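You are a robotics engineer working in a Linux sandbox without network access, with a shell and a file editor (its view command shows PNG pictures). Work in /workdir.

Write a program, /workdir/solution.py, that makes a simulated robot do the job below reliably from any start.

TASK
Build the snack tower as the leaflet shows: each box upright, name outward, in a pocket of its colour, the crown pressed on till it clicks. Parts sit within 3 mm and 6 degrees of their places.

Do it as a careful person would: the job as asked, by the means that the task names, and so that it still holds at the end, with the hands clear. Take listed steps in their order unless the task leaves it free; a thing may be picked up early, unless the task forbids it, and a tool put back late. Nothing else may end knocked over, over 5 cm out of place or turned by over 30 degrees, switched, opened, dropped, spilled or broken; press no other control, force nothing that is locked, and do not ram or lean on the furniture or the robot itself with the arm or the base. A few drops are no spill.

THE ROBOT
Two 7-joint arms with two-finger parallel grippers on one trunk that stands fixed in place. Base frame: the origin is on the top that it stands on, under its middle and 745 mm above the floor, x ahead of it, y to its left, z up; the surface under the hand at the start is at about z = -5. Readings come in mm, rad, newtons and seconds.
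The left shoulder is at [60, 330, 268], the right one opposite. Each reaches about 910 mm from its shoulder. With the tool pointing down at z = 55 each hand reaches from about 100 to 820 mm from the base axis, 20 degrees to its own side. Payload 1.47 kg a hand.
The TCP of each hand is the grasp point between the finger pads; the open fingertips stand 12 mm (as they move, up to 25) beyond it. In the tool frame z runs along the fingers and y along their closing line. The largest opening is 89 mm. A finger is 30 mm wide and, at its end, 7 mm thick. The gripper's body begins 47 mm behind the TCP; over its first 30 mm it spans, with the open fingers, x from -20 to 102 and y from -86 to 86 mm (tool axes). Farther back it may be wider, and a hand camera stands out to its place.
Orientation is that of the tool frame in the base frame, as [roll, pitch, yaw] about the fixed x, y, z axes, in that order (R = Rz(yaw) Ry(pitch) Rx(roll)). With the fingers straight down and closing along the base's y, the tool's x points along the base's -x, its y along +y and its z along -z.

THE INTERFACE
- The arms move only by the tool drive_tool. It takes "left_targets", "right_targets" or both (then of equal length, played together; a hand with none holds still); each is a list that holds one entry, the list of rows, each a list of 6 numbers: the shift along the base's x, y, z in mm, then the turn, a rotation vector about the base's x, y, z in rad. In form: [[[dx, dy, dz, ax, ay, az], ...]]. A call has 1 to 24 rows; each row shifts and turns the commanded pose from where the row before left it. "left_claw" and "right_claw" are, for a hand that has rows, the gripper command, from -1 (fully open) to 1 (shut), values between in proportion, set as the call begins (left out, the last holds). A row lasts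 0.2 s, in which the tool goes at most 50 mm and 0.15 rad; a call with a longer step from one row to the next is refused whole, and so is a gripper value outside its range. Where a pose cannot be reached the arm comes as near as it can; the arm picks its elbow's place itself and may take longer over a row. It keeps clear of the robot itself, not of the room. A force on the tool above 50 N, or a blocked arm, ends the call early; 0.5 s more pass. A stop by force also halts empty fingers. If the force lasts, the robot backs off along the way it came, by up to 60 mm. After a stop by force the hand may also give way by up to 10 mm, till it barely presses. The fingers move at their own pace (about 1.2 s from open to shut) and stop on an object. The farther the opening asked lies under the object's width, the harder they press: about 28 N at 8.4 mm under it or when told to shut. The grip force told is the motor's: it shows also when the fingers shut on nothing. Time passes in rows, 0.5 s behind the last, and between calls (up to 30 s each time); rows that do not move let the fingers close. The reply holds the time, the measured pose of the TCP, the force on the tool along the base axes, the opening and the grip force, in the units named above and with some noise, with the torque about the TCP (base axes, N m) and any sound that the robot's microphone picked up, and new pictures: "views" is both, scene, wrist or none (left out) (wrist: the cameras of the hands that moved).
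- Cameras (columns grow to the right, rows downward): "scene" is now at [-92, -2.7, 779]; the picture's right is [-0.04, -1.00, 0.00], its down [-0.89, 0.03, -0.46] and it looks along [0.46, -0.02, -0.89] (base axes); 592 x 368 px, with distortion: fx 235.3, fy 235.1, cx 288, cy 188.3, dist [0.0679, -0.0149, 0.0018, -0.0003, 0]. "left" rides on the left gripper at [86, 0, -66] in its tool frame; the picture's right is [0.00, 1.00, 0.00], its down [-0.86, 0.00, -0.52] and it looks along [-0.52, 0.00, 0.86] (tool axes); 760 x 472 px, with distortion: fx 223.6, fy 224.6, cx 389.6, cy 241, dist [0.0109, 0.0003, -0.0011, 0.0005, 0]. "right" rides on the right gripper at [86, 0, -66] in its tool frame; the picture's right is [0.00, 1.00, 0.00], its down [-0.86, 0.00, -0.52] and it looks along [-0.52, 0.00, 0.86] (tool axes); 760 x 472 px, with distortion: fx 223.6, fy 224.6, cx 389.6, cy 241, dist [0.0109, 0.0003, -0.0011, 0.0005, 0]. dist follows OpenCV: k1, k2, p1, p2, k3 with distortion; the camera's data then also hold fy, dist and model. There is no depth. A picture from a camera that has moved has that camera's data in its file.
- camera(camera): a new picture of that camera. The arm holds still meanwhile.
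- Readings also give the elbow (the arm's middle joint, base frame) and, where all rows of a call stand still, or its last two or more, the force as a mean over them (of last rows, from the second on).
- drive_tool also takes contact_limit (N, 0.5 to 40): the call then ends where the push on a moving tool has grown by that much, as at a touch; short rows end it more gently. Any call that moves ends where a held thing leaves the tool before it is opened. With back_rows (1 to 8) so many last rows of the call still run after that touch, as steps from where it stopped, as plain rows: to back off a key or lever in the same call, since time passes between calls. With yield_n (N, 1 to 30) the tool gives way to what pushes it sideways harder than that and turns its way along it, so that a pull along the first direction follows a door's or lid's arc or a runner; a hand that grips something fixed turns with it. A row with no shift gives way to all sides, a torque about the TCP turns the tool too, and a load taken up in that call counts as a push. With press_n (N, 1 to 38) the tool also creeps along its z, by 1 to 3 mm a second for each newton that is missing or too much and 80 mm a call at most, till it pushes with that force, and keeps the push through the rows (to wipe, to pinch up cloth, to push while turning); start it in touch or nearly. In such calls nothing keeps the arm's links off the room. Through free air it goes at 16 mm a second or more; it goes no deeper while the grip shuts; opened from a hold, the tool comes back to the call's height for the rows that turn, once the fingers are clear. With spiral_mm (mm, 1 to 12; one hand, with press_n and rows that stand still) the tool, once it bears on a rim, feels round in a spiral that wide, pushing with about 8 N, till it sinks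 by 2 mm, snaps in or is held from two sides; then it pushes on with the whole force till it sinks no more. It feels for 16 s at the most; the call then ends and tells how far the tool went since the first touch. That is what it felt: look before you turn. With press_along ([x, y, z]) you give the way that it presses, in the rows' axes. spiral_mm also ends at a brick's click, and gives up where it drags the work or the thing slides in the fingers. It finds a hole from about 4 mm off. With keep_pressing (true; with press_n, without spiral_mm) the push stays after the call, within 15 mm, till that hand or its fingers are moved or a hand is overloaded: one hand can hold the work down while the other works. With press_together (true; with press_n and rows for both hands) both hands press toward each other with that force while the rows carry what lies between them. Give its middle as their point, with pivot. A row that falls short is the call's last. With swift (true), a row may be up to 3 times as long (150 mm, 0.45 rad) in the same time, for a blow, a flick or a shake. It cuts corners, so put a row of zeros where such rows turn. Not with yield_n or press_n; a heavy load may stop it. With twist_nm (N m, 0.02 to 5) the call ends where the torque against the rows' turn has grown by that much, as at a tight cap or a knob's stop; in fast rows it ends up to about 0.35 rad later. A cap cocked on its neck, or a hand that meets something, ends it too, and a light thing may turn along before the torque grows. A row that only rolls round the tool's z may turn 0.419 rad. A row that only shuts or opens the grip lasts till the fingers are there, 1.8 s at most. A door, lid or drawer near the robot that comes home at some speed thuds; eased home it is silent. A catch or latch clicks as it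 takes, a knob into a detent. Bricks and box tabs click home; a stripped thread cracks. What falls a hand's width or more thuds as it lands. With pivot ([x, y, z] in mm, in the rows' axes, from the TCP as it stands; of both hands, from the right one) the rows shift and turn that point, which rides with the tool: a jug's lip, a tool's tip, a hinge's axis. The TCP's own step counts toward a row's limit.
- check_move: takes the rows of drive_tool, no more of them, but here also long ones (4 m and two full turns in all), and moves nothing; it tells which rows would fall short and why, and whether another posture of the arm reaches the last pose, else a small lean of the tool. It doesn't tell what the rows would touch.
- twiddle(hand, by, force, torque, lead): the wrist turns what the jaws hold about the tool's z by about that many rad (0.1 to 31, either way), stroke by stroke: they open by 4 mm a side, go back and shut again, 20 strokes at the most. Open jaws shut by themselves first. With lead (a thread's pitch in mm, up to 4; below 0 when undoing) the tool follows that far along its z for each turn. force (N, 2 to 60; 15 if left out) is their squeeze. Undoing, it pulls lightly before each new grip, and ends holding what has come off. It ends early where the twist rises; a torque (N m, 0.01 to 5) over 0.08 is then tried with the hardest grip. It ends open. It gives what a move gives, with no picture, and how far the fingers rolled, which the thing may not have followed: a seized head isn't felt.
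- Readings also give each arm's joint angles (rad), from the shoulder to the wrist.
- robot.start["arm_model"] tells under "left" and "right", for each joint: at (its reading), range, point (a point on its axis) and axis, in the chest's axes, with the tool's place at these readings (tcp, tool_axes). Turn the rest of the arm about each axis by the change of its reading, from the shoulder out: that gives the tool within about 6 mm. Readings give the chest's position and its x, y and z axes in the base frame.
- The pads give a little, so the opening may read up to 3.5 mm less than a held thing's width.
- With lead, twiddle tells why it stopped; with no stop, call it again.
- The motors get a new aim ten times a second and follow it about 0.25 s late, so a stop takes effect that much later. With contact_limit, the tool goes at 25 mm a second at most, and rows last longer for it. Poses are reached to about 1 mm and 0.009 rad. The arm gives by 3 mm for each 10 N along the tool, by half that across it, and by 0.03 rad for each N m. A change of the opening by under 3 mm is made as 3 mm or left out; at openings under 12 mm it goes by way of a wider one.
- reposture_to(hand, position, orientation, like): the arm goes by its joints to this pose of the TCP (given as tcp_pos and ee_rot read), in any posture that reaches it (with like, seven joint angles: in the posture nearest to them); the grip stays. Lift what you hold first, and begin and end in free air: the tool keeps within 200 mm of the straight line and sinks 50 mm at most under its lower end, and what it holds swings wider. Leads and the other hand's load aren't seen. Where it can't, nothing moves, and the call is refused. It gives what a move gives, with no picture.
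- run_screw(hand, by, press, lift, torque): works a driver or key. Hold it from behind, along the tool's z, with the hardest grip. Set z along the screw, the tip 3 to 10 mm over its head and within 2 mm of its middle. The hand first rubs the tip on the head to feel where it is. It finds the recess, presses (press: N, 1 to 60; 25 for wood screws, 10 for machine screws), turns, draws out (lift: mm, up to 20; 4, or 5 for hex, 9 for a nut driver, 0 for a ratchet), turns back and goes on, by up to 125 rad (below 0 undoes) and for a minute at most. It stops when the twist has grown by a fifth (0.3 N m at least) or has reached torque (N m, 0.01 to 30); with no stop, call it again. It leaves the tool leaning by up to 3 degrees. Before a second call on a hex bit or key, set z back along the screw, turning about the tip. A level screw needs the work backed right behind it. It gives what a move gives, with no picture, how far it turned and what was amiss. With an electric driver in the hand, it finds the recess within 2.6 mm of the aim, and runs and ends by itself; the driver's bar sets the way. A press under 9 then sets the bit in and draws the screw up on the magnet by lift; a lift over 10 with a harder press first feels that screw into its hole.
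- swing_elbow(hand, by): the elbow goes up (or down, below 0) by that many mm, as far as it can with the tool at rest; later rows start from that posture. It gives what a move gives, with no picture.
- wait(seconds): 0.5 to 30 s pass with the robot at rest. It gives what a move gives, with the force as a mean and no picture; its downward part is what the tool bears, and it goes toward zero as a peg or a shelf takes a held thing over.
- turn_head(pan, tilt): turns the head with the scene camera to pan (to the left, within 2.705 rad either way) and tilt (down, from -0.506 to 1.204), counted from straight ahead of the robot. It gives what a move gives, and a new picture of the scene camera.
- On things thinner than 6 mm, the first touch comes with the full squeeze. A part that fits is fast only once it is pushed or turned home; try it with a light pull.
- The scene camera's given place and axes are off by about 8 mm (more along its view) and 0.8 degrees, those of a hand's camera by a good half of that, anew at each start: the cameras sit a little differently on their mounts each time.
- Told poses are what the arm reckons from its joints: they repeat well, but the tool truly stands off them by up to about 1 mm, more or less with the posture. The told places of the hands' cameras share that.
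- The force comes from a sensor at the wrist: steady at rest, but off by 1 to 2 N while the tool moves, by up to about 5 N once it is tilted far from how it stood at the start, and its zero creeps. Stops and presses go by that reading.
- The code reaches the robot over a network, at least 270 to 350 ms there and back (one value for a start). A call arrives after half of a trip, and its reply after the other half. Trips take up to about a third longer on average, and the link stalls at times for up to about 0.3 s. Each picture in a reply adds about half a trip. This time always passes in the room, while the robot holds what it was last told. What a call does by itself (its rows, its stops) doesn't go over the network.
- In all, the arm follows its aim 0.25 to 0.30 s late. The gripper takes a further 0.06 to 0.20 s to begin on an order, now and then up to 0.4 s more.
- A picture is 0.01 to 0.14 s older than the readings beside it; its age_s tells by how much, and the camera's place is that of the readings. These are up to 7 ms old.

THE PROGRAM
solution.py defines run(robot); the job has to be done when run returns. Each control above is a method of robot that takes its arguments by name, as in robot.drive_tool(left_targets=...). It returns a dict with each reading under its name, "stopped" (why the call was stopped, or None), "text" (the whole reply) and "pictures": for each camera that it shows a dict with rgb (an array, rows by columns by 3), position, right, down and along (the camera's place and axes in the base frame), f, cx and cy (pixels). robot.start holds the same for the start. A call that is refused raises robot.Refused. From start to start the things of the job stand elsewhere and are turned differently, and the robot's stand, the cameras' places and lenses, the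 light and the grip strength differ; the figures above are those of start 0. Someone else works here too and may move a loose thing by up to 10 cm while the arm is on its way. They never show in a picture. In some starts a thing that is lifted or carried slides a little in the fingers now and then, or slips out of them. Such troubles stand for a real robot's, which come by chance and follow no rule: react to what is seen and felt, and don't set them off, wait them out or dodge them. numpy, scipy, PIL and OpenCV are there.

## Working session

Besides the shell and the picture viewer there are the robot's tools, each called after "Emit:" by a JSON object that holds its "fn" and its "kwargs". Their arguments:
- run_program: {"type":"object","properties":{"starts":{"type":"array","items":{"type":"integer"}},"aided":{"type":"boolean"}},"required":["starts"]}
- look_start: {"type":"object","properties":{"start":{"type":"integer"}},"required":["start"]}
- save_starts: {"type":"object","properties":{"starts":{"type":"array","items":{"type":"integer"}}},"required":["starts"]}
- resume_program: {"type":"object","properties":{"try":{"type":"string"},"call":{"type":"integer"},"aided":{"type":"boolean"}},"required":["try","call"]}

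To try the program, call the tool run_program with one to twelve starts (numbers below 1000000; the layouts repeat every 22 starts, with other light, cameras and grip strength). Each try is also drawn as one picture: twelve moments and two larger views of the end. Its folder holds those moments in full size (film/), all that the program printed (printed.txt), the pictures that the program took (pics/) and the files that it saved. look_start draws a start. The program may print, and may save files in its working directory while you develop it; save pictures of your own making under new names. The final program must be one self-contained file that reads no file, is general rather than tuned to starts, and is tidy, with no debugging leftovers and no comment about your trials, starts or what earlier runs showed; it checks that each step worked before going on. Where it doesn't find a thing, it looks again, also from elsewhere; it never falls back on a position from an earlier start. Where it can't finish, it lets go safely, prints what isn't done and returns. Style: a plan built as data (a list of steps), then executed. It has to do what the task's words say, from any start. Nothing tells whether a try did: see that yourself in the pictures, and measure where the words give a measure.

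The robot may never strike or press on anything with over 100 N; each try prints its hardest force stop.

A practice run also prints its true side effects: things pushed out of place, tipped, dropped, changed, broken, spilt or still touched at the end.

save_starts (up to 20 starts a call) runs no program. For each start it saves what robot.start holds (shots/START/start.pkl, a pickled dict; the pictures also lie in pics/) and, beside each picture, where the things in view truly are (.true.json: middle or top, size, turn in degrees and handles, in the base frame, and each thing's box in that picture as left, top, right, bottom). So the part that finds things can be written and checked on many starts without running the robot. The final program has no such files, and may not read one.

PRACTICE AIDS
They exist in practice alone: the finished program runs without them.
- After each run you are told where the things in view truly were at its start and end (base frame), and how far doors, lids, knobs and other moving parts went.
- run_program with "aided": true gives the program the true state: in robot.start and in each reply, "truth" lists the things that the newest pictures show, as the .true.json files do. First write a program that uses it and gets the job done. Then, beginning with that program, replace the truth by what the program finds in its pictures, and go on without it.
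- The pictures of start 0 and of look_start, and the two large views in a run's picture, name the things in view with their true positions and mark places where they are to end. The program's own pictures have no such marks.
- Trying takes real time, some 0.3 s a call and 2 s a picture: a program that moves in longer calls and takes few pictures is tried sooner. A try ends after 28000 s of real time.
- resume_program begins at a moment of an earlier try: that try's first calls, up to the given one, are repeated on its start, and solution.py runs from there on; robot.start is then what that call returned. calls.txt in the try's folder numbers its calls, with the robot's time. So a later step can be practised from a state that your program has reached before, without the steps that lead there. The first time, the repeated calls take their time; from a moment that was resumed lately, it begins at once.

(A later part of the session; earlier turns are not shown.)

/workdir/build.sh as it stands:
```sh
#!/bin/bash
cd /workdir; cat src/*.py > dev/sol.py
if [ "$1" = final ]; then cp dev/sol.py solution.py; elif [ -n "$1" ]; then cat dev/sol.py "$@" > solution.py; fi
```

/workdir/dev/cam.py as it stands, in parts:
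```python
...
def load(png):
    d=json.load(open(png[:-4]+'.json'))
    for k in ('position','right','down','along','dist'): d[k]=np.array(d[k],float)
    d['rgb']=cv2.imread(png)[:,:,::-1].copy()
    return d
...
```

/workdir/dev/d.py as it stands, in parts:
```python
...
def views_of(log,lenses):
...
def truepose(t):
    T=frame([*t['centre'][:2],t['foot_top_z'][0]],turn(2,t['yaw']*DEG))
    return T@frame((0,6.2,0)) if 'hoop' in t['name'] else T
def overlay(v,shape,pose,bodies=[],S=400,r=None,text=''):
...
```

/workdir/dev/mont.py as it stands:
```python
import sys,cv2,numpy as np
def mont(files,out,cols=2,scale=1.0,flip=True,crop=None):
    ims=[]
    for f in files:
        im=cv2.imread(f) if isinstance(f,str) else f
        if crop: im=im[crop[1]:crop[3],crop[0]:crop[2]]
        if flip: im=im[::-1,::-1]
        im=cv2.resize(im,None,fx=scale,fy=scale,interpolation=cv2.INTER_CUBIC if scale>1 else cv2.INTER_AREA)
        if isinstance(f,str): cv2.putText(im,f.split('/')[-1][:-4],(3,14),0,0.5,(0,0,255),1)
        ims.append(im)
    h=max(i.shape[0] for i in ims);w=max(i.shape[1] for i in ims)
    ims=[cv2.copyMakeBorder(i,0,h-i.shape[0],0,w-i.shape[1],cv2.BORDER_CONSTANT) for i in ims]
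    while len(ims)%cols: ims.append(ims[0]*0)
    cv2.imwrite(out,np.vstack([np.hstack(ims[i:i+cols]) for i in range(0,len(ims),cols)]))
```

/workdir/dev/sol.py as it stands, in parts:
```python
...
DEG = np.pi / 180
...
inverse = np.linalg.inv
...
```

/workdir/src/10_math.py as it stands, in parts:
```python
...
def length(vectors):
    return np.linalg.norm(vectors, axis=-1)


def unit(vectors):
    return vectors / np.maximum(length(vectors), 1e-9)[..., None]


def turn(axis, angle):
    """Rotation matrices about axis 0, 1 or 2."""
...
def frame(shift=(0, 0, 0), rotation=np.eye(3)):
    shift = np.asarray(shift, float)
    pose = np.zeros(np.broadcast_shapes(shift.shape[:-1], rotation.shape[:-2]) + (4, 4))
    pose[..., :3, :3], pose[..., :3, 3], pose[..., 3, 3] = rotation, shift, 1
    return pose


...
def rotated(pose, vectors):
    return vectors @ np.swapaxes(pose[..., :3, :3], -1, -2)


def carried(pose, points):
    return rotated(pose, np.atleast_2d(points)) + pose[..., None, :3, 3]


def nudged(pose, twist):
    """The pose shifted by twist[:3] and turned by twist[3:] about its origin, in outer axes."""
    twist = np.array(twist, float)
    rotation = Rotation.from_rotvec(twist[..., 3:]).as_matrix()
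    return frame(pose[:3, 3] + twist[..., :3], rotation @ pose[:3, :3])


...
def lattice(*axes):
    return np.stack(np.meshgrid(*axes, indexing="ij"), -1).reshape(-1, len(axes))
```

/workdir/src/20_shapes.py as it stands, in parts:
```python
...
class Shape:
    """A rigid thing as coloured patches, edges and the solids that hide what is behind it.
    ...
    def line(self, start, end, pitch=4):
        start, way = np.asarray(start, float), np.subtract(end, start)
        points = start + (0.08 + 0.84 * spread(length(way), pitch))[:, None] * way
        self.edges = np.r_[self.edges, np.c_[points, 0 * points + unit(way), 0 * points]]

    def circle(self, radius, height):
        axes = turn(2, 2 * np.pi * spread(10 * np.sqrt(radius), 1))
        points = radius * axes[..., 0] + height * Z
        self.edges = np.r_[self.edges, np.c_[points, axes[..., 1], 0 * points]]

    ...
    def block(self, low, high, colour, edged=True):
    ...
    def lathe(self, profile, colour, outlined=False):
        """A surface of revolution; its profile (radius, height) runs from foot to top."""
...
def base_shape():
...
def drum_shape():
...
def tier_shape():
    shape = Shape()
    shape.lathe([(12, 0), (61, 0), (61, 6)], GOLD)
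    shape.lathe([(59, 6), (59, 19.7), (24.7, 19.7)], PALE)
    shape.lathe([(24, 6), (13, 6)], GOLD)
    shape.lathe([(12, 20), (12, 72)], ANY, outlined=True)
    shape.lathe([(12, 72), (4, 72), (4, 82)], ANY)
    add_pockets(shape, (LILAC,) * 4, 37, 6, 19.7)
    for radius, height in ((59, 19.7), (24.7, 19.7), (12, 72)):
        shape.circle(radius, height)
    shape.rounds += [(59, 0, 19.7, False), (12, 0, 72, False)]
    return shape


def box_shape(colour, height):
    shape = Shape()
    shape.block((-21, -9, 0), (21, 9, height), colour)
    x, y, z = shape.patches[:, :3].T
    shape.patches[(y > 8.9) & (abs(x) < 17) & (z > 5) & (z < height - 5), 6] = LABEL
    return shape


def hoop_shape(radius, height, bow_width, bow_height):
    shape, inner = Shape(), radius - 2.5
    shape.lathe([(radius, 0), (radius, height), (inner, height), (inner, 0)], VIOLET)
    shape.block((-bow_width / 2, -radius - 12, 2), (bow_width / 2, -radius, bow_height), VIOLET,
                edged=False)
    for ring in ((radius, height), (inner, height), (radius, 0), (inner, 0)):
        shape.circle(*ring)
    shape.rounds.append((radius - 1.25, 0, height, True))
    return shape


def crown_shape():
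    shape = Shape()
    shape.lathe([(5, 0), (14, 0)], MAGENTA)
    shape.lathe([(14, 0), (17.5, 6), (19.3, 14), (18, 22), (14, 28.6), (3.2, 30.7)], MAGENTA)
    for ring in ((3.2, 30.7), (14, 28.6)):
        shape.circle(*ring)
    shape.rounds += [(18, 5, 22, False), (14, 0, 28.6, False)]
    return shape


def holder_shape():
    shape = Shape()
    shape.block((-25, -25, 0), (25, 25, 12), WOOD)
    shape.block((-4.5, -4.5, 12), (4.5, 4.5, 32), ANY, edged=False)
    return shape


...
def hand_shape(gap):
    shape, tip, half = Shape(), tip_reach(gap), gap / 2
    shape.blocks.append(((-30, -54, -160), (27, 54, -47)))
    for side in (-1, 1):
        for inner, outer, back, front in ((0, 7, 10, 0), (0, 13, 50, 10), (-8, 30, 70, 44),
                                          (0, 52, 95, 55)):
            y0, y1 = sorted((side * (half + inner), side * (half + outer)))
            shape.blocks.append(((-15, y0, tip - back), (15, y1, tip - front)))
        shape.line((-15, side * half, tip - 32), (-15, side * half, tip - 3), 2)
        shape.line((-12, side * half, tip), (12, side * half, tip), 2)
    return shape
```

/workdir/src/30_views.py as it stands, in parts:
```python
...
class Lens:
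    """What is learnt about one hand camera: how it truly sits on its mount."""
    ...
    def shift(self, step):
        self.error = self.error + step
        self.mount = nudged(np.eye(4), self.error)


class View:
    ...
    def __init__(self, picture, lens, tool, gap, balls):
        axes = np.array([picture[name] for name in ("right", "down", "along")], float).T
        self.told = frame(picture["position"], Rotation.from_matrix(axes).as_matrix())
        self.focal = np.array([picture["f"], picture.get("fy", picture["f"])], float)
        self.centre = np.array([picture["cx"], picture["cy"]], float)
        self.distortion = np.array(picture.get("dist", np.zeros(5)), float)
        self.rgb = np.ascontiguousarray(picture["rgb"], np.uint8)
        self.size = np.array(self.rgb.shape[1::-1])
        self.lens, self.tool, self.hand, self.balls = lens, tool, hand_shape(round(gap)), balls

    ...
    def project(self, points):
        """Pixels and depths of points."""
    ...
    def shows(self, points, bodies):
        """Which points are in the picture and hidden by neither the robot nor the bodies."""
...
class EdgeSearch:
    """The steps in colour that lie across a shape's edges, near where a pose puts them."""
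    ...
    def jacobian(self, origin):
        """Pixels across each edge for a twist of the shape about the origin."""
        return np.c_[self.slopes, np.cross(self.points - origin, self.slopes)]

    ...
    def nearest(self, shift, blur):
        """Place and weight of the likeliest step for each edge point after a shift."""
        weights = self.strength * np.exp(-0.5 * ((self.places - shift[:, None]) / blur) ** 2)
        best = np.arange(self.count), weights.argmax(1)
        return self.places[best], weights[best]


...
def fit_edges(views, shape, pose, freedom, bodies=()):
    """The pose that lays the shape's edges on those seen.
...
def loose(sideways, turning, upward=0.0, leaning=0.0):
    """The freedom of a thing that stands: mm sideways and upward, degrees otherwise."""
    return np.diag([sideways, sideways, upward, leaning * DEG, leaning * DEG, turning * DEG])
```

View /tmp/a.png

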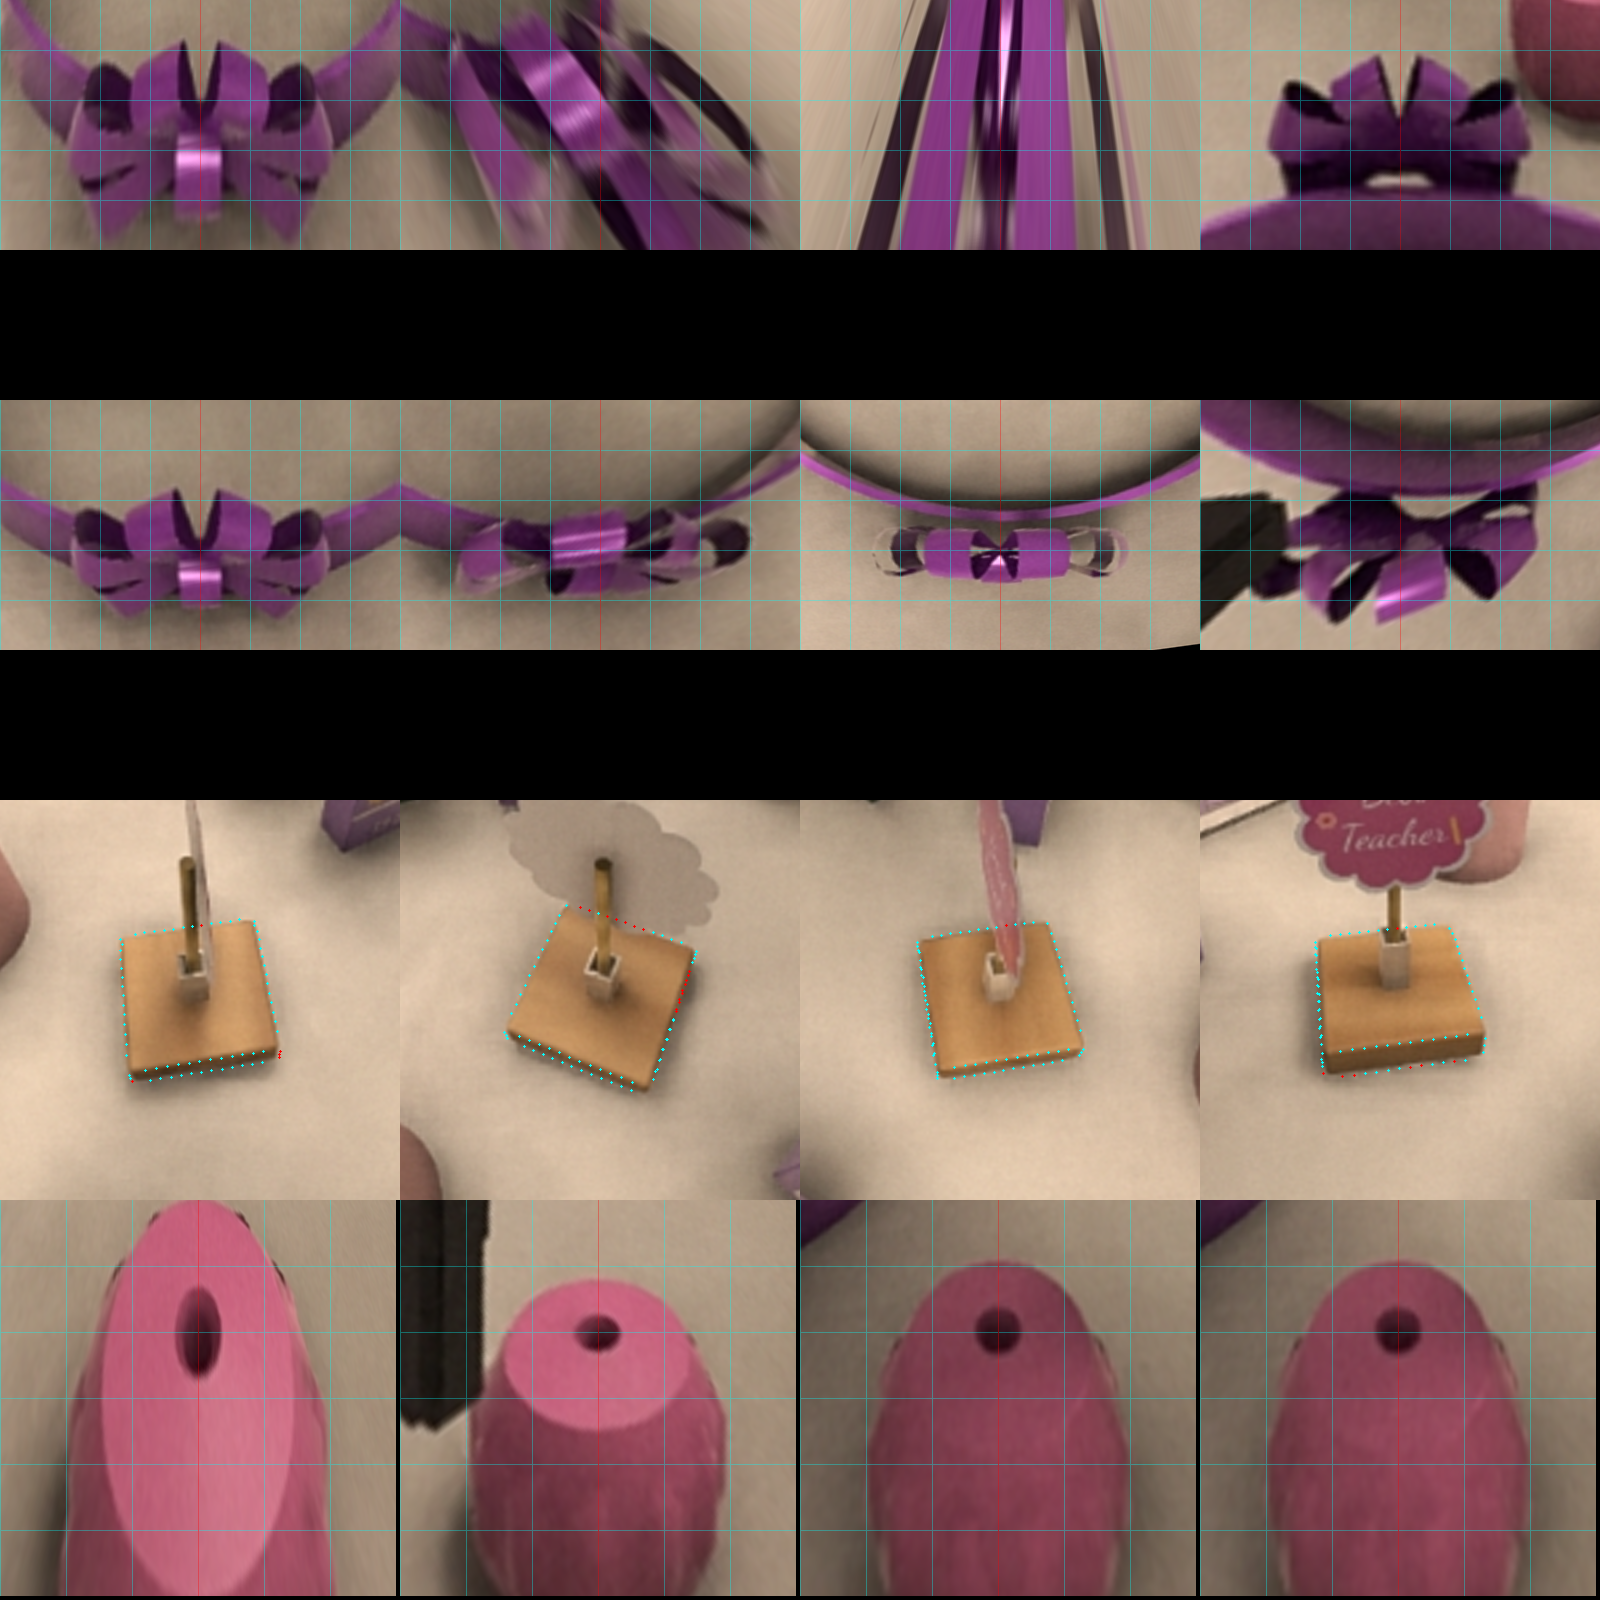

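```bash
cd /workdir && python3 - <<'E'
s=open('src/20_shapes.py').read()
s=s.replace("[(59, 6), (59, 19.7)","[(61, 6), (61, 19.7)").replace("((59, 19.7)","((61, 19.7)").replace("[(59, 0, 19.7","[(61, 0, 19.7")
a=s.index("def hoop_shape");b=s.index("def crown_shape")
s=s[:a]+'''def hoop_shape(radius, top, bow):
    """A band with a fan of loops, the bow, which reaches so far from its knot."""
    shape, inner = Shape(), radius - 2
    shape.lathe([(radius, 1), (radius, top), (inner, top), (inner, 1)], VIOLET)
    for ring in ((radius, top), (inner, top), (radius, 1), (inner, 1)):
        shape.circle(*ring)
    shape.rounds.append((radius - 1, 1, top, True))
    for half, low, high in ((0.95, 0.3, 1.05), (0.55, 1.05, 1.35)):
        shape.block((-half * bow, -radius - 11, low * bow), (half * bow, -radius - 2, high * bow),
                    VIOLET, edged=False)
    return shape


'''+s[b:]
open('src/20_shapes.py','w').write(s)
E
cat > src/35_calib.py <<'E'

Sighting = namedtuple("Sighting", "view index points pixels search weights")


def sighting_of(view, index, shape, pose, freedom, bodies, trust):
    """Where one view shows a shape's edge points, or None; trust is in mm."""
    fit = fit_edges([view], shape, pose, freedom, bodies)
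    search = EdgeSearch(view, shape, fit.pose, 1, bodies)
    if fit.support < 0.5 or search.count < 30:
        return None
    places, weights = search.nearest(np.zeros(search.count), 0.8)
    weights /= (trust * length(search.slopes) + 0.2) ** 2 * np.sqrt(search.count)
    return Sighting(view, index, carried(inverse(fit.pose), search.points),
                    search.pixels + places[:, None] * search.across, search, weights)


def adjust(sightings, lenses, poses):
    """Sets the lenses' mounts, and returns the poses on the table, that suit all sightings.

    A sighting without an index is one of the camera's own fingers.
    """
    size = 6 * len(lenses) + 1 + 3 * len(poses)
    stiffness = np.full(size, 0.05)
    stiffness[:6 * len(lenses)] = np.tile([6, 6, 8, DEG, DEG, DEG], len(lenses)) ** -2
    for tolerance in (20, 8, 4, 2, 1.5, 1.5):
        matrix, pull = np.diag(stiffness), np.zeros(size)
        pull[:6 * len(lenses)] = -np.concatenate([lens.error for lens in lenses])
        pull *= stiffness
        for view, index, points, pixels, search, weights in sightings:
            pose, eye = view.tool if index is None else poses[index], view.eye
            misses = ((pixels - view.project(carried(pose, points))[0]) * search.across).sum(1)
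            rows, first = np.zeros((len(points), size)), 6 * lenses.index(view.lens)
            rows[:, first:first + 6] = -search.jacobian(eye[:3, 3]) @ np.kron(np.eye(2), eye[:3, :3])
            if index is not None:
                first = 6 * len(lenses) + 3 * index
                rows[:, [first, first + 1, first + 2, -1]] = (
                    search.jacobian(pose[:3, 3])[:, [0, 1, 5, 2]] * (1, 1, DEG, 1))
            weighted = rows.T * weights / (1 + (misses / tolerance) ** 2) ** 2
            matrix += weighted @ rows
            pull += weighted @ misses
        step = np.linalg.solve(matrix, pull)
        for lens, change in zip(lenses, step[:6 * len(lenses)].reshape(-1, 6)):
            lens.shift(change)
        poses = [nudged(pose, (x, y, step[-1], 0, 0, yaw * DEG))
                 for pose, (x, y, yaw) in zip(poses, step[6 * len(lenses):-1].reshape(-1, 3))]
    return poses

E
./build.sh; cat > dev/t3.py <<'E'
from d import *
import copy
SH={'tower base':base_shape(),'tower drum':drum_shape(),'upper tier':tier_shape(),'wafer snack box':box_shape(YELLOW,75),'cracker snack box':box_shape(GREEN,75),'coconut snack box':box_shape(LILAC,62),'large ribbon hoop':hoop_shape(84,18,26),'small ribbon hoop':hoop_shape(55,14,20)}
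if __name__=='__main__':
  out={};ims=[]
  for n in range(22):
    log=pickle.load(open(f'surv/{n}.pkl','rb'));L={'left':Lens(),'right':Lens()};V=views_of(log,L);t0=time.time()
    tr=[t for t in log[0]['reply']['truth'] if t['name'] in SH];sh=[SH[t['name']] for t in tr];P0=[truepose(t) for t in tr];P=[frame([*p[:2,3],-5],p[:3,:3]) for p in P0]
    for rnd,fr in enumerate((loose(5,2,5),loose(1.5,1,1.5))):
        S=[sighting_of(v,i,sh[i],P[i],fr,[],.5) for v in V[::1] for i in range(len(P)) if tr[i]['name'] in('tower base','upper tier')]
        F=[]
        for s in L:
            vs=[v for v in V if v.side==s];w=copy.copy(vs[-1]);w.rgb=np.mean([v.rgb for v in vs],0).astype(np.uint8)
            w.told=np.mean([inverse(v.tool)@v.told for v in vs],0);w.tool=np.eye(4);w.hand=Shape()
            F.append(sighting_of(w,None,hand_shape(89),w.tool,loose(1,0,5),[],.1) if rnd else None)
        S=[s for s in S+F if s]
        P=adjust(S,list(L.values()),P)
    e=np.array([p[:3,3]-q[:3,3] for p,q in zip(P,P0)])
    print(n,len(S),[f is not None for f in F],'base',e[0].round(1),*[(l.error*[1,1,1,57,57,57]).round(1) for l in L.values()],round(time.time()-t0,1))
    out[n]=({s:L[s].error for s in L},P,[t['name'] for t in tr])
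    if n<4: ims.append(overlay(w,hand_shape(89),w.tool,S=800)[250:550])
  pickle.dump(out,open('cal.pkl','wb'));mont(ims,'/tmp/a.png',2,flip=False)
E
cd dev; python3 t3.py
```

```text
0 38 [True, True] base [ 0.6  0.4 -1.5] [ 1.2  0.2  2.6 -0.6  0.1 -0.2] [ 3.9 -0.3 -0.8  0.2  0.2  0.5] 1.1
1 30 [True, True] base [-0.1  0.4 -2.6] [ 0.7 -3.   5.  -0.4  0.5  0.1] [ 2.3  2.   1.8 -0.1 -0.   0.3] 0.8
2 30 [True, True] base [ 0.4 -0.4 -2.4] [ 3.1 -2.8 14.7 -0.1 -0.3  0.3] [-7.5  2.5  7.2 -0.3 -0.3 -0.3] 0.8
3 34 [True, True] base [ 0.2 -0.3 -3.3] [-5.8  9.  -9.5 -0.1 -0.  -0.4] [ 3.4  1.1 -3.7  0.2 -0.1  0.3] 0.9
4 30 [True, True] base [-0.2 -1.3 -2.1] [ 1.   1.9  1.8 -0.1 -0.1  0.4] [ 3.8  2.5  0.6 -0.2  0.2 -0. ] 0.8
5 28 [True, True] base [-0.4 -0.6 -2.2] [-5.2  5.8 10.8  0.4  0.   0.6] [-4.9 -0.5  4.3  0.1 -0.2 -0.1] 0.7
6 32 [True, True] base [-0.   0.5 -1.9] [ 2.9  2.7  3.  -0.   0.3 -0.3] [ 2.4  0.7 -2.8  0.1 -0.4 -0.5] 0.8
7 28 [True, True] base [-1.2 -1.3 -1.3] [ 1.6 -3.4  5.3 -0.4  0.5 -0. ] [ 2.2  3.3 13.9 -0.3  0.1  0.2] 0.7
8 30 [True, True] base [-0.3 -0.9 -2.1] [ 2.  -2.3  1.7  0.1  0.1  0.1] [-4.2  1.6 -1.4  0.5 -0.3  0.1] 0.8
9 30 [True, True] base [ 0.3  1.3 -1.7] [-1.1 -3.5  2.3  0.1 -0.2 -0.3] [ 4.5 -1.4  7.7  0.1  0.3 -0.4] 0.8
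10 28 [True, True] base [-0.2  0.2 -2.1] [-2.   0.2 -3.1 -0.2  0.2  0. ] [-0.2  0.1  2.6  0.   0.1  0.6] 0.8
11 38 [True, True] base [-0.4  0.1 -2.4] [-1.3 -0.2  2.   0.4 -0.  -0.4] [-1.5  0.3  5.5 -0.5  0.1 -0.4] 1.1
12 30 [True, True] base [-0.5 -0.  -2.1] [-0.1 -4.3 -5.2  0.3  0.1 -0.4] [ 1.9 -4.5  0.3  0.1  0.1  0.2] 0.8
13 36 [True, True] base [ 1.5 -0.4 -2.4] [ 2.3  1.6  3.4  0.2  0.  -0.1] [ 3.1  2.5  0.7  0.1 -0.4 -0.2] 0.9
14 30 [True, True] base [-0.3 -0.4 -2.7] [ 2.4  0.7  3.  -0.7  0.3  0.2] [-2.2  6.3 -5.9 -0.1  0.3 -0. ] 0.8
15 36 [True, True] base [ 0.   0.7 -1.8] [ 0.2  3.1 -3.3  0.1  0.1 -0.3] [ 3.9 -0.8  0.2  0.   0.3  0.1] 1.0
16 36 [True, True] base [-0.3  0.5 -1.8] [ 0.5  2.   0.5  0.1 -0.3  0. ] [-0.2  0.8  8.1 -0.1 -0.3 -0. ] 1.0
17 30 [True, True] base [ 0.1 -0.7 -1.4] [ 1.2 -0.8  0.1 -0.2  0.5 -0.6] [ 1.2 -3.2  1.1 -0.5 -0.1 -0.1] 0.8
18 30 [True, True] base [-0.1 -0.3 -1. ] [-1.9 -3.8  8.4  0.4  0.3 -0. ] [ 2.2 -4.9 -0.1 -0.3 -0.2 -0.3] 0.8
19 37 [True, True] base [ 0.7  0.2 -2.6] [-2.5 -1.5  5.9 -0.3  0.  -0.2] [-0.1  0.9  3.8 -0.3  0.3 -0.1] 1.0
20 38 [True, True] base [-0.3  0.2 -2.5] [ 3.1  1.3  5.5 -0.   0.7 -0.2] [  3.3   4.1 -14.7   0.6   0.    0.2] 1.0
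21 38 [True, True] base [-0.9 -0.1 -2.5] [ 2.6 -2.3 -5.8  0.2 -0.3 -0.1] [ 0.3  0.5 -5.8  0.1 -0.4  0.6] 1.0
```

View /tmp/a.png

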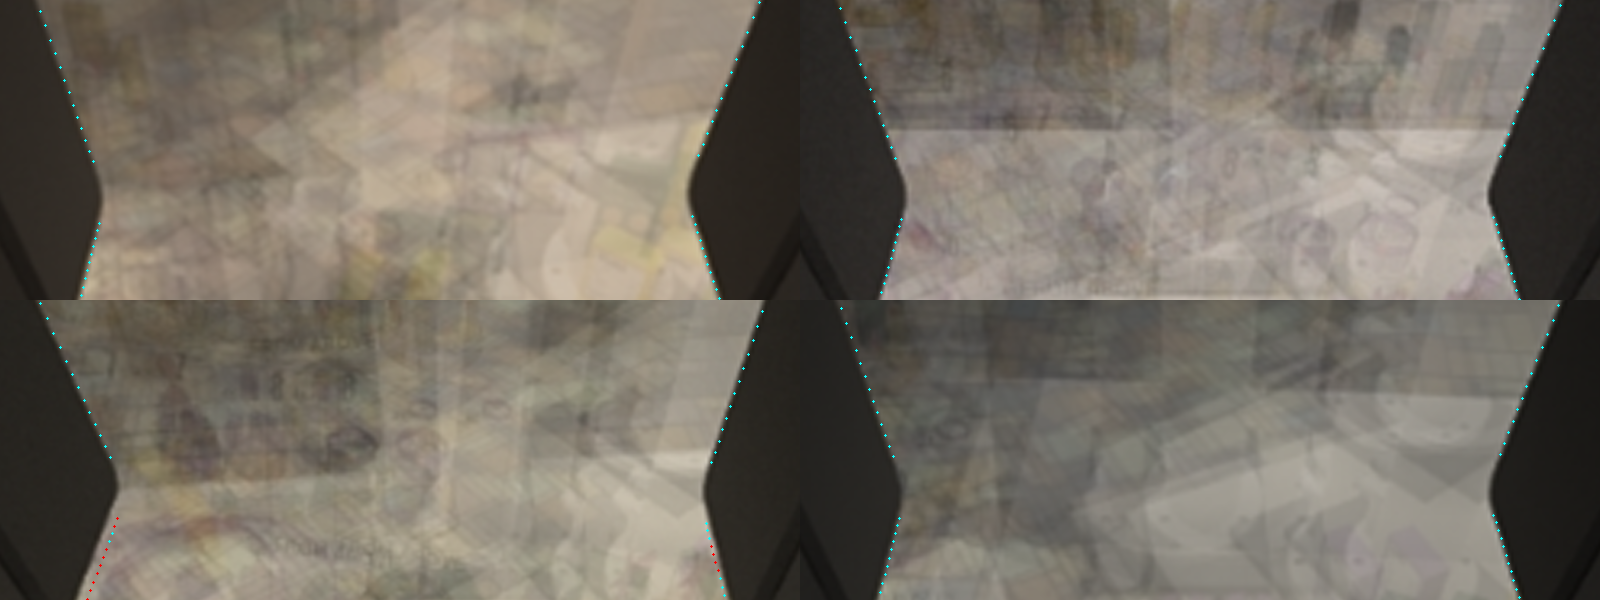

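```bash
cd /workdir/dev && cat > t4.py <<'E'
from t3 import *
from scipy.optimize import least_squares
C=pickle.load(open('cal.pkl','rb'));obs=[];out={}
for n in range(22):
    log=pickle.load(open(f'surv/{n}.pkl','rb'));L={'left':Lens(),'right':Lens()};V=views_of(log,L);E,P,names=C[n]
    for s in L:L[s].shift(E[s])
    S=[sighting_of(v,i,SH[names[i]],P[i],loose(1.5,1,1.5),[],.5) for v in V for i in range(len(P)) if names[i] in('tower base','upper tier')]
    P=adjust([s for s in S if s],list(L.values()),P)
    tr=log[0]['reply']['truth'];lo,hi=-99,99
    for t in tr:
        h={'tower drum':96,'wafer snack box':75,'coconut snack box':62}.get(t['name'])
        if h:
            for val in (t['foot_top_z'][0],t['centre'][2]-h/2):lo,hi=max(lo,val-.5),min(hi,val+.5)
    dz=(lo+hi)/2-P[0][2,3]
    for s in L:
        vs=[v for v in V if v.side==s];L[s].shift(np.r_[vs[0].told[2,:3]*dz,0,0,0])
        w=copy.copy(vs[-1]);w.rgb=np.mean([v.rgb for v in vs],0).astype(np.uint8)
        w.told=np.mean([inverse(v.tool)@v.told for v in vs],0);w.tool=np.eye(4);w.hand=Shape()
        obs.append(sighting_of(w,None,hand_shape(89),w.tool,loose(1,1,3),[],.1));w.rgb=None
    out[n]=({s:L[s].error for s in L},[frame(dz*Z)@p for p in P],names)
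pickle.dump(out,open('cal2.pkl','wb'))
def res(x,each=False):
    o=[]
    for s in obs:
        p=s.points.copy();A=abs(p[:,0]+15)<.1;p[A,0]=x[0];p[~A,2]=x[1];p[:,1]=np.sign(p[:,1])*44.5
        r=((s.view.project(p)[0]-s.pixels)*s.search.across).sum(1)
        o.append([np.median(r[k&(np.sign(p[:,1])==g)]) for k in (A,~A) for g in (-1,1)] if each else r)
    return np.array(o) if each else np.concatenate(o)
r=least_squares(res,[-15,12],loss='cauchy');print(r.x,res(r.x,1).mean(0),res(r.x,1).std(0))
E
python3 t4.py
cat > t5.py <<'E'
from t3 import *
C=pickle.load(open('cal2.pkl','rb'))
for n in (0,2,5,11,14,16,17):
    log=pickle.load(open(f'surv/{n}.pkl','rb'));L={'left':Lens(),'right':Lens()};V=views_of(log,L);E,P,names=C[n]
    for s in L:
        L[s].shift(E[s]);o=[]
        for v in [v for v in V if v.side==s][::2]:
            g=lattice(np.arange(-150,150,8),np.arange(-150,150,8),[0])+P[0][:3,3]
            k=v.shows(g,[(SH[a],p,5) for a,p in zip(names,P)])
            if k.sum()>50:
                uv=v.project(g[k])[0].astype(int);c=v.rgb[uv[:,1],uv[:,0]].astype(float)+1
                o.append('%3d %5.2f %5.2f (%.2f)'%(np.median(c.max(1)),np.median(np.log(c[:,0]/c[:,1])),np.median(np.log(c[:,2]/c[:,1])),np.ptp(np.percentile(np.log(c[:,0]/c[:,1]),[10,90]))))
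        print(n,s[0],' | '.join(o))
E
python3 t5.py
```

```text
[-14.6   10.31] [-1.61 -1.38 -0.89 -1.81] [0.96 0.79 0.93 1.3 ]
0 l 224  0.12 -0.15 (0.02) | 240  0.12 -0.14 (0.03) | 243  0.12 -0.14 (0.07) | 222  0.12 -0.15 (0.03) | 244  0.12 -0.15 (0.05)
0 r 206  0.10 -0.13 (0.02) | 230  0.10 -0.13 (0.02) | 229  0.10 -0.13 (0.03) | 240  0.10 -0.13 (0.02) | 232  0.10 -0.13 (0.02)
2 l 197  0.05 -0.12 (0.03) | 239  0.05 -0.11 (0.02) | 255  0.02 -0.11 (0.05) | 219  0.05 -0.12 (0.02) | 241  0.05 -0.11 (0.03)
2 r 181  0.05 -0.12 (0.02) | 238  0.05 -0.12 (0.02) | 212  0.05 -0.12 (0.02) | 208  0.05 -0.12 (0.02) | 213  0.05 -0.12 (0.02)
5 l 194  0.02 -0.04 (0.02) | 227  0.02 -0.03 (0.01) | 226  0.02 -0.04 (0.01) | 210  0.02 -0.04 (0.02)
5 r 220  0.03 -0.04 (0.02) | 226  0.02 -0.04 (0.02) | 207  0.02 -0.04 (0.02) | 193  0.03 -0.04 (0.02) | 201  0.03 -0.04 (0.02)
11 l 168  0.03 -0.09 (0.02) | 156  0.03 -0.09 (0.02) | 186  0.03 -0.09 (0.02) | 168  0.03 -0.09 (0.02) | 172  0.03 -0.09 (0.02)
11 r 170  0.03 -0.04 (0.02) | 184  0.03 -0.04 (0.02) | 160  0.04 -0.04 (0.02) | 157  0.04 -0.05 (0.02) | 175  0.03 -0.04 (0.02)
14 l 193  0.09 -0.07 (0.03) | 184  0.08 -0.07 (0.03) | 203  0.08 -0.07 (0.03) | 214  0.09 -0.07 (0.02) | 230  0.08 -0.07 (0.02)
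14 r 213  0.11 -0.13 (0.03) | 189  0.11 -0.13 (0.03) | 189  0.11 -0.13 (0.03) | 175  0.11 -0.14 (0.03) | 205  0.11 -0.13 (0.03)
16 l 206  0.02 -0.07 (0.01) | 211  0.02 -0.06 (0.01) | 218  0.02 -0.06 (0.01) | 223  0.02 -0.06 (0.01) | 204  0.02 -0.07 (0.01)
16 r 241  0.08 -0.10 (0.02) | 229  0.08 -0.09 (0.02) | 228  0.08 -0.09 (0.02) | 226  0.08 -0.10 (0.03) | 238  0.07 -0.09 (0.04)
17 l 201  0.25 -0.22 (0.03) | 252  0.24 -0.22 (0.09) | 240  0.25 -0.22 (0.05) | 254  0.23 -0.22 (0.13) | 250  0.25 -0.22 (0.03)
17 r 192  0.06 -0.13 (0.03) | 204  0.06 -0.13 (0.02) | 203  0.06 -0.13 (0.02) | 177  0.06 -0.14 (0.03) | 198  0.06 -0.13 (0.02)
```

```bash
cd /workdir/dev && cat >> t4.py <<'E'
e=res(r.x,1);print(np.c_[e[::2],e[1::2]].round(1))
E
python3 t4.py
```

```text
[-14.6   10.31] [-1.61 -1.38 -0.89 -1.81] [0.96 0.79 0.93 1.3 ]
[[ 0.9 -0.1 -0.3  0.5 -1.7 -0.7 -0.6 -1.7]
 [-1.8 -1.7 -0.6 -2.4 -0.7 -0.4 -0.2 -0.7]
 [-2.2 -1.5 -1.9 -1.  -4.3 -2.4 -1.2 -5.6]
 [-2.9 -2.3 -0.9 -4.1 -1.5 -1.7  0.5 -3.3]
 [-1.8 -2.9 -0.6 -4.  -2.  -1.4 -1.7 -1.7]
 [-1.5 -2.  -1.8 -1.7 -1.  -1.4 -1.  -1.3]
 [-1.4 -1.7 -1.3 -1.6 -0.7 -0.6 -0.8 -0.5]
 [-3.1 -1.9 -0.1 -2.1 -3.7 -2.6 -2.5 -3.2]
 [-1.7 -0.9 -1.8 -0.5 -1.5 -1.1 -0.8 -1.7]
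 [-1.4 -2.4 -0.6 -3.   0.2  0.4  0.1  0.9]
 [-1.  -1.3 -0.5 -1.6 -1.  -0.8 -0.8 -0.8]
 [-0.2 -0.3  1.3 -1.7 -1.8 -1.  -0.7 -2.1]
 [-0.8 -1.4 -0.6 -1.5 -1.1 -0.7 -0.9 -0.7]
 [-0.7 -0.5 -1.6  0.  -0.6 -0.7  0.5 -1.8]
 [-1.8 -2.4 -1.1 -2.3 -1.5 -1.2 -0.9 -1.7]
 [-1.3 -2.2 -1.8 -1.4 -0.5 -0.8 -0.7 -0.2]
 [-2.4 -2.  -1.4 -2.8 -1.3 -0.7 -0.6 -1.2]
 [-2.9 -2.5 -3.5 -1.2 -1.7 -1.9 -1.5 -1.8]
 [-1.8 -1.8 -3.7 -0.1 -2.2 -1.4 -1.  -2.3]
 [-2.7 -2.1 -0.4 -3.9 -1.4 -0.4  0.3 -2. ]
 [-2.7 -2.5  0.2 -4.2 -1.9 -0.7 -0.8 -1.5]
 [-1.7 -1.9 -1.1 -2.1 -1.6 -0.4 -0.1 -1.6]]
```

```bash
cd /workdir/dev && cat > t6.py <<'E'
from t3 import *
from scipy.optimize import least_squares
C=pickle.load(open('cal2.pkl','rb'))
# free intrinsics per camera, each view gets own small pose freedom
out=[]
for n in range(0,22,2):
    log=pickle.load(open(f'surv/{n}.pkl','rb'));L={'left':Lens(),'right':Lens()};V=views_of(log,L);E,P,names=C[n]
    for s in L:L[s].shift(E[s])
    B=lambda i:[(SH[a],p,1.5) for j,(a,p) in enumerate(zip(names,P)) if j!=i]
    S=[sighting_of(v,i,SH[names[i]],P[i],loose(1,1,1),B(i),.5) for v in V for i in range(len(P)) if 'hoop' not in names[i]]
    S=[s for s in S if s];P=adjust(S,list(L.values()),P)
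    for side in L:
        T=[s for s in S if s.view.side==side];vs=[v for v in V if v.side==side];c0,f0,e0=vs[0].centre.copy(),vs[0].focal.copy(),L[side].error.copy()
        def res(x):
            L[side].shift(e0+x[:6]*[1,1,1,DEG,DEG,DEG]-L[side].error)
            for v in vs:v.centre=c0+x[6:8];v.focal=f0*(1+x[8]/100)
            return np.concatenate([((s.view.project(carried(P[s.index],s.points))[0]-s.pixels)*s.search.across).sum(1)[s.weights>.3*s.weights.max()] for s in T])
        r0=np.median(abs(res(np.zeros(9))));r=least_squares(res,np.zeros(9),loss='cauchy',f_scale=.5,diff_step=None)
        print(n,side,len(T),r.x,r0.round(2),np.median(abs(r.fun)).round(2),c0,f0,vs[0].distortion*100);out.append(r.x)
print(np.mean(out,0),np.std(out,0))
E
python3 t6.py
```

```text
0 left 97 [-0.54  0.24 -1.54 -0.15  0.    0.01 -0.29  0.76  0.36] 0.23 0.23 [389.6 241. ] [223.6 224.6] [ 1.09  0.03 -0.11  0.05  0.  ]
0 right 90 [-0.88 -0.46 -0.15  0.   -0.01  0.02 -0.54 -0.28  0.05] 0.26 0.25 [389.6 241. ] [223.6 224.6] [ 1.09  0.03 -0.11  0.05  0.  ]
2 left 107 [-0.29  0.23  0.02 -0.   -0.01 -0.   -0.21  0.13 -0.02] 0.24 0.24 [389.6 241. ] [223.6 224.6] [ 1.09  0.03 -0.11  0.05  0.  ]
2 right 117 [-0.43  0.63  0.46 -0.    0.   -0.01 -0.22  0.39 -0.17] 0.28 0.27 [389.6 241. ] [223.6 224.6] [ 1.09  0.03 -0.11  0.05  0.  ]
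4 left 98 [-0.41 -0.45 -1.74 -0.09  0.01  0.   -0.15  0.1   0.46] 0.26 0.26 [389.6 241. ] [223.6 224.6] [ 1.09  0.03 -0.11  0.05  0.  ]
4 right 103 [-0.85 -0.08 -0.53 -0.04 -0.02  0.01 -0.61  0.12  0.14] 0.22 0.2 [389.6 241. ] [223.6 224.6] [ 1.09  0.03 -0.11  0.05  0.  ]
6 left 105 [-0.5  -0.27  0.64  0.08  0.    0.01 -0.29 -0.5  -0.15] 0.22 0.22 [389.6 241. ] [223.6 224.6] [ 1.09  0.03 -0.11  0.05  0.  ]
6 right 113 [-0.44 -0.22 -0.5  -0.   -0.02  0.01 -0.33 -0.15  0.13] 0.18 0.17 [389.6 241. ] [223.6 224.6] [ 1.09  0.03 -0.11  0.05  0.  ]
8 left 106 [-0.65 -0.2  -0.94 -0.04 -0.01  0.   -0.42  0.    0.27] 0.18 0.17 [389.6 241. ] [223.6 224.6] [ 1.09  0.03 -0.11  0.05  0.  ]
8 right 111 [-0.35 -0.06 -0.14  0.01 -0.    0.01 -0.21 -0.07  0.03] 0.21 0.21 [389.6 241. ] [223.6 224.6] [ 1.09  0.03 -0.11  0.05  0.  ]
10 left 96 [-1.31 -0.55 -0.24  0.03  0.01  0.   -0.66 -0.46  0.1 ] 0.21 0.19 [389.6 241. ] [223.6 224.6] [ 1.09  0.03 -0.11  0.05  0.  ]
10 right 108 [-0.34 -0.3  -0.38 -0.01 -0.02  0.01 -0.32 -0.12  0.1 ] 0.28 0.28 [389.6 241. ] [223.6 224.6] [ 1.09  0.03 -0.11  0.05  0.  ]
12 left 105 [-0.43 -0.16  0.22  0.03  0.    0.01 -0.22 -0.21 -0.05] 0.25 0.24 [389.6 241. ] [223.6 224.6] [ 1.09  0.03 -0.11  0.05  0.  ]
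12 right 114 [-0.63 -0.31 -1.11 -0.07 -0.01  0.01 -0.42  0.08  0.29] 0.25 0.24 [389.6 241. ] [223.6 224.6] [ 1.09  0.03 -0.11  0.05  0.  ]
14 left 106 [-1.12 -0.39  0.28  0.05 -0.01  0.01 -0.71 -0.45 -0.03] 0.33 0.32 [389.6 241. ] [223.6 224.6] [ 1.09  0.03 -0.11  0.05  0.  ]
14 right 108 [-0.85  0.2  -1.03 -0.08 -0.    0.01 -0.49  0.41  0.24] 0.3 0.3 [389.6 241. ] [223.6 224.6] [ 1.09  0.03 -0.11  0.05  0.  ]
16 left 115 [-0.48 -0.31  1.75  0.16 -0.01  0.   -0.34 -0.82 -0.42] 0.21 0.21 [389.6 241. ] [223.6 224.6] [ 1.09  0.03 -0.11  0.05  0.  ]
16 right 100 [-0.84 -0.4  -0.75 -0.04 -0.01  0.01 -0.55 -0.08  0.19] 0.2 0.2 [389.6 241. ] [223.6 224.6] [ 1.09  0.03 -0.11  0.05  0.  ]
18 left 116 [-0.62 -0.2   0.27  0.01 -0.02  0.01 -0.51 -0.15 -0.04] 0.33 0.33 [389.6 241. ] [223.6 224.6] [ 1.09  0.03 -0.11  0.05  0.  ]
18 right 115 [ 0.17 -0.25 -1.16 -0.06 -0.    0.    0.1   0.1   0.29] 0.22 0.22 [389.6 241. ] [223.6 224.6] [ 1.09  0.03 -0.11  0.05  0.  ]
20 left 96 [-0.09 -0.26  0.58  0.05  0.    0.   -0.04 -0.37 -0.14] 0.23 0.23 [389.6 241. ] [223.6 224.6] [ 1.09  0.03 -0.11  0.05  0.  ]
20 right 91 [-0.73  0.03  0.89  0.06  0.   -0.   -0.36 -0.19 -0.22] 0.33 0.33 [389.6 241. ] [223.6 224.6] [ 1.09  0.03 -0.11  0.05  0.  ]
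[-0.57 -0.16 -0.23 -0.   -0.    0.01 -0.35 -0.08  0.06] [0.32 0.27 0.83 0.06 0.01 0.01 0.2  0.34 0.21]
```

```bash
cd /workdir && sed -i 's/self.centre = np.array(\[picture\["cx"\], picture\["cy"\]\], float)/self.centre = np.array([picture["cx"], picture["cy"]]) - 0.5/' src/30_views.py && ./build.sh && cd dev && python3 t3.py | cut -c1-45 | tail -8 && sed -i '$d' t4.py && python3 t4.py && python3 t6.py | tail -1
```

```text
14 30 [True, True] base [-0.4 -0.5 -2.5] [ 2.
15 36 [True, True] base [ 0.1  0.5 -1.4] [-0.
16 36 [True, True] base [-0.2  0.3 -1.5] [ 0.
17 30 [True, True] base [ 0.1 -0.8 -1.2] [ 1.
18 30 [True, True] base [-0.1 -0.4 -0.9] [-2.
19 37 [True, True] base [ 0.8  0.1 -2.3] [-2.
20 38 [True, True] base [-0.3  0.1 -2.2] [ 2.
21 38 [True, True] base [-0.8 -0.2 -2.2] [ 2.
[-14.5   10.32] [-0.05 -0.05  0.   -0.06] [1.05 0.68 0.86 1.37]
[-0.    0.14 -0.25 -0.03 -0.   -0.   -0.01  0.22  0.05] [0.38 0.26 0.8  0.06 0.01 0.   0.23 0.31 0.2 ]
```

```bash
cd /workdir && python3 - <<'E'
s=open('src/20_shapes.py').read()
s=s.replace("""        shape.line((-15, side * half, tip - 32), (-15, side * half, tip - 3), 2)
        shape.line((-12, side * half, tip), (12, side * half, tip), 2)
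    return shape
""","""    return shape


def fingertip_shape():
    \"\"\"The inner outlines of the wide open fingers, as their own camera sees them.\"\"\"
    shape = Shape()
    for y in (-44.5, 44.5):
        shape.line((-14.5, y, -20), (-14.5, y, 8), 2)
        shape.line((-12, y, 10.3), (12, y, 10.3), 2)
    return shape
""")
open('src/20_shapes.py','w').write(s)
E
./build.sh; cd dev; sed -i 's/hand_shape(89)/fingertip_shape()/g' t3.py; python3 t3.py | cut -c1-42 | awk '{printf "%s |", $0}' | sed 's/\[True, True\] base//g'; cat > t7.py <<'E'
from t3 import *
C=pickle.load(open('cal.pkl','rb'));D={}
def white(vs):
    c=np.concatenate([cv2.blur(v.rgb,(3,3))[::4,::4].reshape(-1,3) for v in vs]).astype(float);c=c[(c.max(1)<245)&(c.min(1)>90)]
    l=np.log(c/c[:,1:2]);m=np.median(l,0)
    return np.exp(m)
for n in range(22):
    log=pickle.load(open(f'surv/{n}.pkl','rb'));L={'left':Lens(),'right':Lens()};V=views_of(log,L);E,P,names=C[n]
    sh=[SH[a] for a in names]
    if n==0:names=names+['crown','holder'];sh+=[crown_shape(),holder_shape()];P=P+[frame((216.3,-285.1,-5)),frame((361.4,269.7,-5),turn(2,-20.7*DEG))]
    for s in L:
        L[s].shift(E[s]);vs=[v for v in V if v.side==s];w=white(vs)
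        if n in(0,2,5,17):print(n,s,np.log(w))
        for v in vs[::2]:
            im=cv2.GaussianBlur(v.rgb.astype(np.float32),(0,0),.8)
            for i,p in enumerate(P):
                q=carried(p,sh[i].patches[::3,:3]);N=unit(rotated(p,sh[i].patches[::3,3:6]));d=v.eye[:3,3]-q
                k=((N*unit(d)).sum(1)>(.9 if names[i] in('tower base','upper tier') else .3))&(length(d)<550)
                k[k]=v.shows(q[k],[(a,b,3) for j,(a,b) in enumerate(zip(sh,P)) if j!=i])
                uv=np.rint(v.project(q[k])[0]).astype(int);c=np.log(im[uv[:,1],uv[:,0]]/w+8)
                for col in set(sh[i].patches[::3,6][k]):D.setdefault((names[i][:9],int(col)),[]).append(c[sh[i].patches[::3,6][k]==col])
ims=[]
for k in sorted(D):
    if k[1]==ANY:continue
    c=np.concatenate(D[k]);a=c[:,0]-(c[:,1]+c[:,2])/2;b=(c[:,1]-c[:,2])*.866;h=np.degrees(np.arctan2(b,a))%360;s=np.hypot(a,b)
    H=np.histogram2d(s,h,(60,120),((0,1.5),(0,360)))[0];im=cv2.applyColorMap(cv2.resize((255*(H/H.max())**.4).astype(np.uint8),(360,240),interpolation=0),cv2.COLORMAP_INFERNO)
    for x in range(0,360,30):im[::4,x]=150
    for y in range(0,240,32):im[y,::4]=150
    cv2.putText(im,str(k),(5,232),0,.5,(255,255,255),1);im[:,-1]=255;im[-1]=255;ims.append(im)
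mont(ims,'/tmp/a.png',4,flip=False)
E
python3 t7.py
```

```text
0 38  [0.5 0.3 0.5] [ 1.  |1 30  [-0.1  0.4 -0.6] [  |2 30  [ 0.4 -0.4 -0.8] [  |3 34  [ 0.3 -0.4 -1.2] [  |4 30  [-0.2 -1.3 -0.2] [  |5 28  [-0.4 -0.6 -0.2] [- |6 32  [-0.   0.5  0.1] [  |7 28  [-1.3 -1.3  0.6] [  |8 30  [-0.3 -1.  -0.2] [  |9 30  [0.2 1.3 0.2] [-1.2 |10 28  [-0.3  0.1 -0.2] [ |11 38  [-0.4 -0.  -0.4] [ |12 30  [-0.5 -0.1 -0.1] [ |13 36  [ 1.5 -0.5 -0.3] [ |14 30  [-0.4 -0.5 -0.7] [ |15 36  [0.1 0.5 0.3] [-0. |16 36  [-0.2  0.3  0.2] [ |17 30  [ 0.1 -0.8  0.5] [ |18 30  [-0.1 -0.4  0.9] [ |19 37  [ 0.8  0.1 -0.6] [ |20 38  [-0.4  0.1 -0.5] [ |21 38  [-0.8 -0.2 -0.5] [ |0 left [ 0.12  0.   -0.14]
0 right [ 0.1   0.   -0.13]
2 left [ 0.05  0.   -0.11]
2 right [ 0.05  0.   -0.11]
5 left [ 0.02  0.   -0.04]
5 right [ 0.02  0.   -0.04]
17 left [ 0.26  0.   -0.22]
17 right [ 0.06  0.   -0.13]
```

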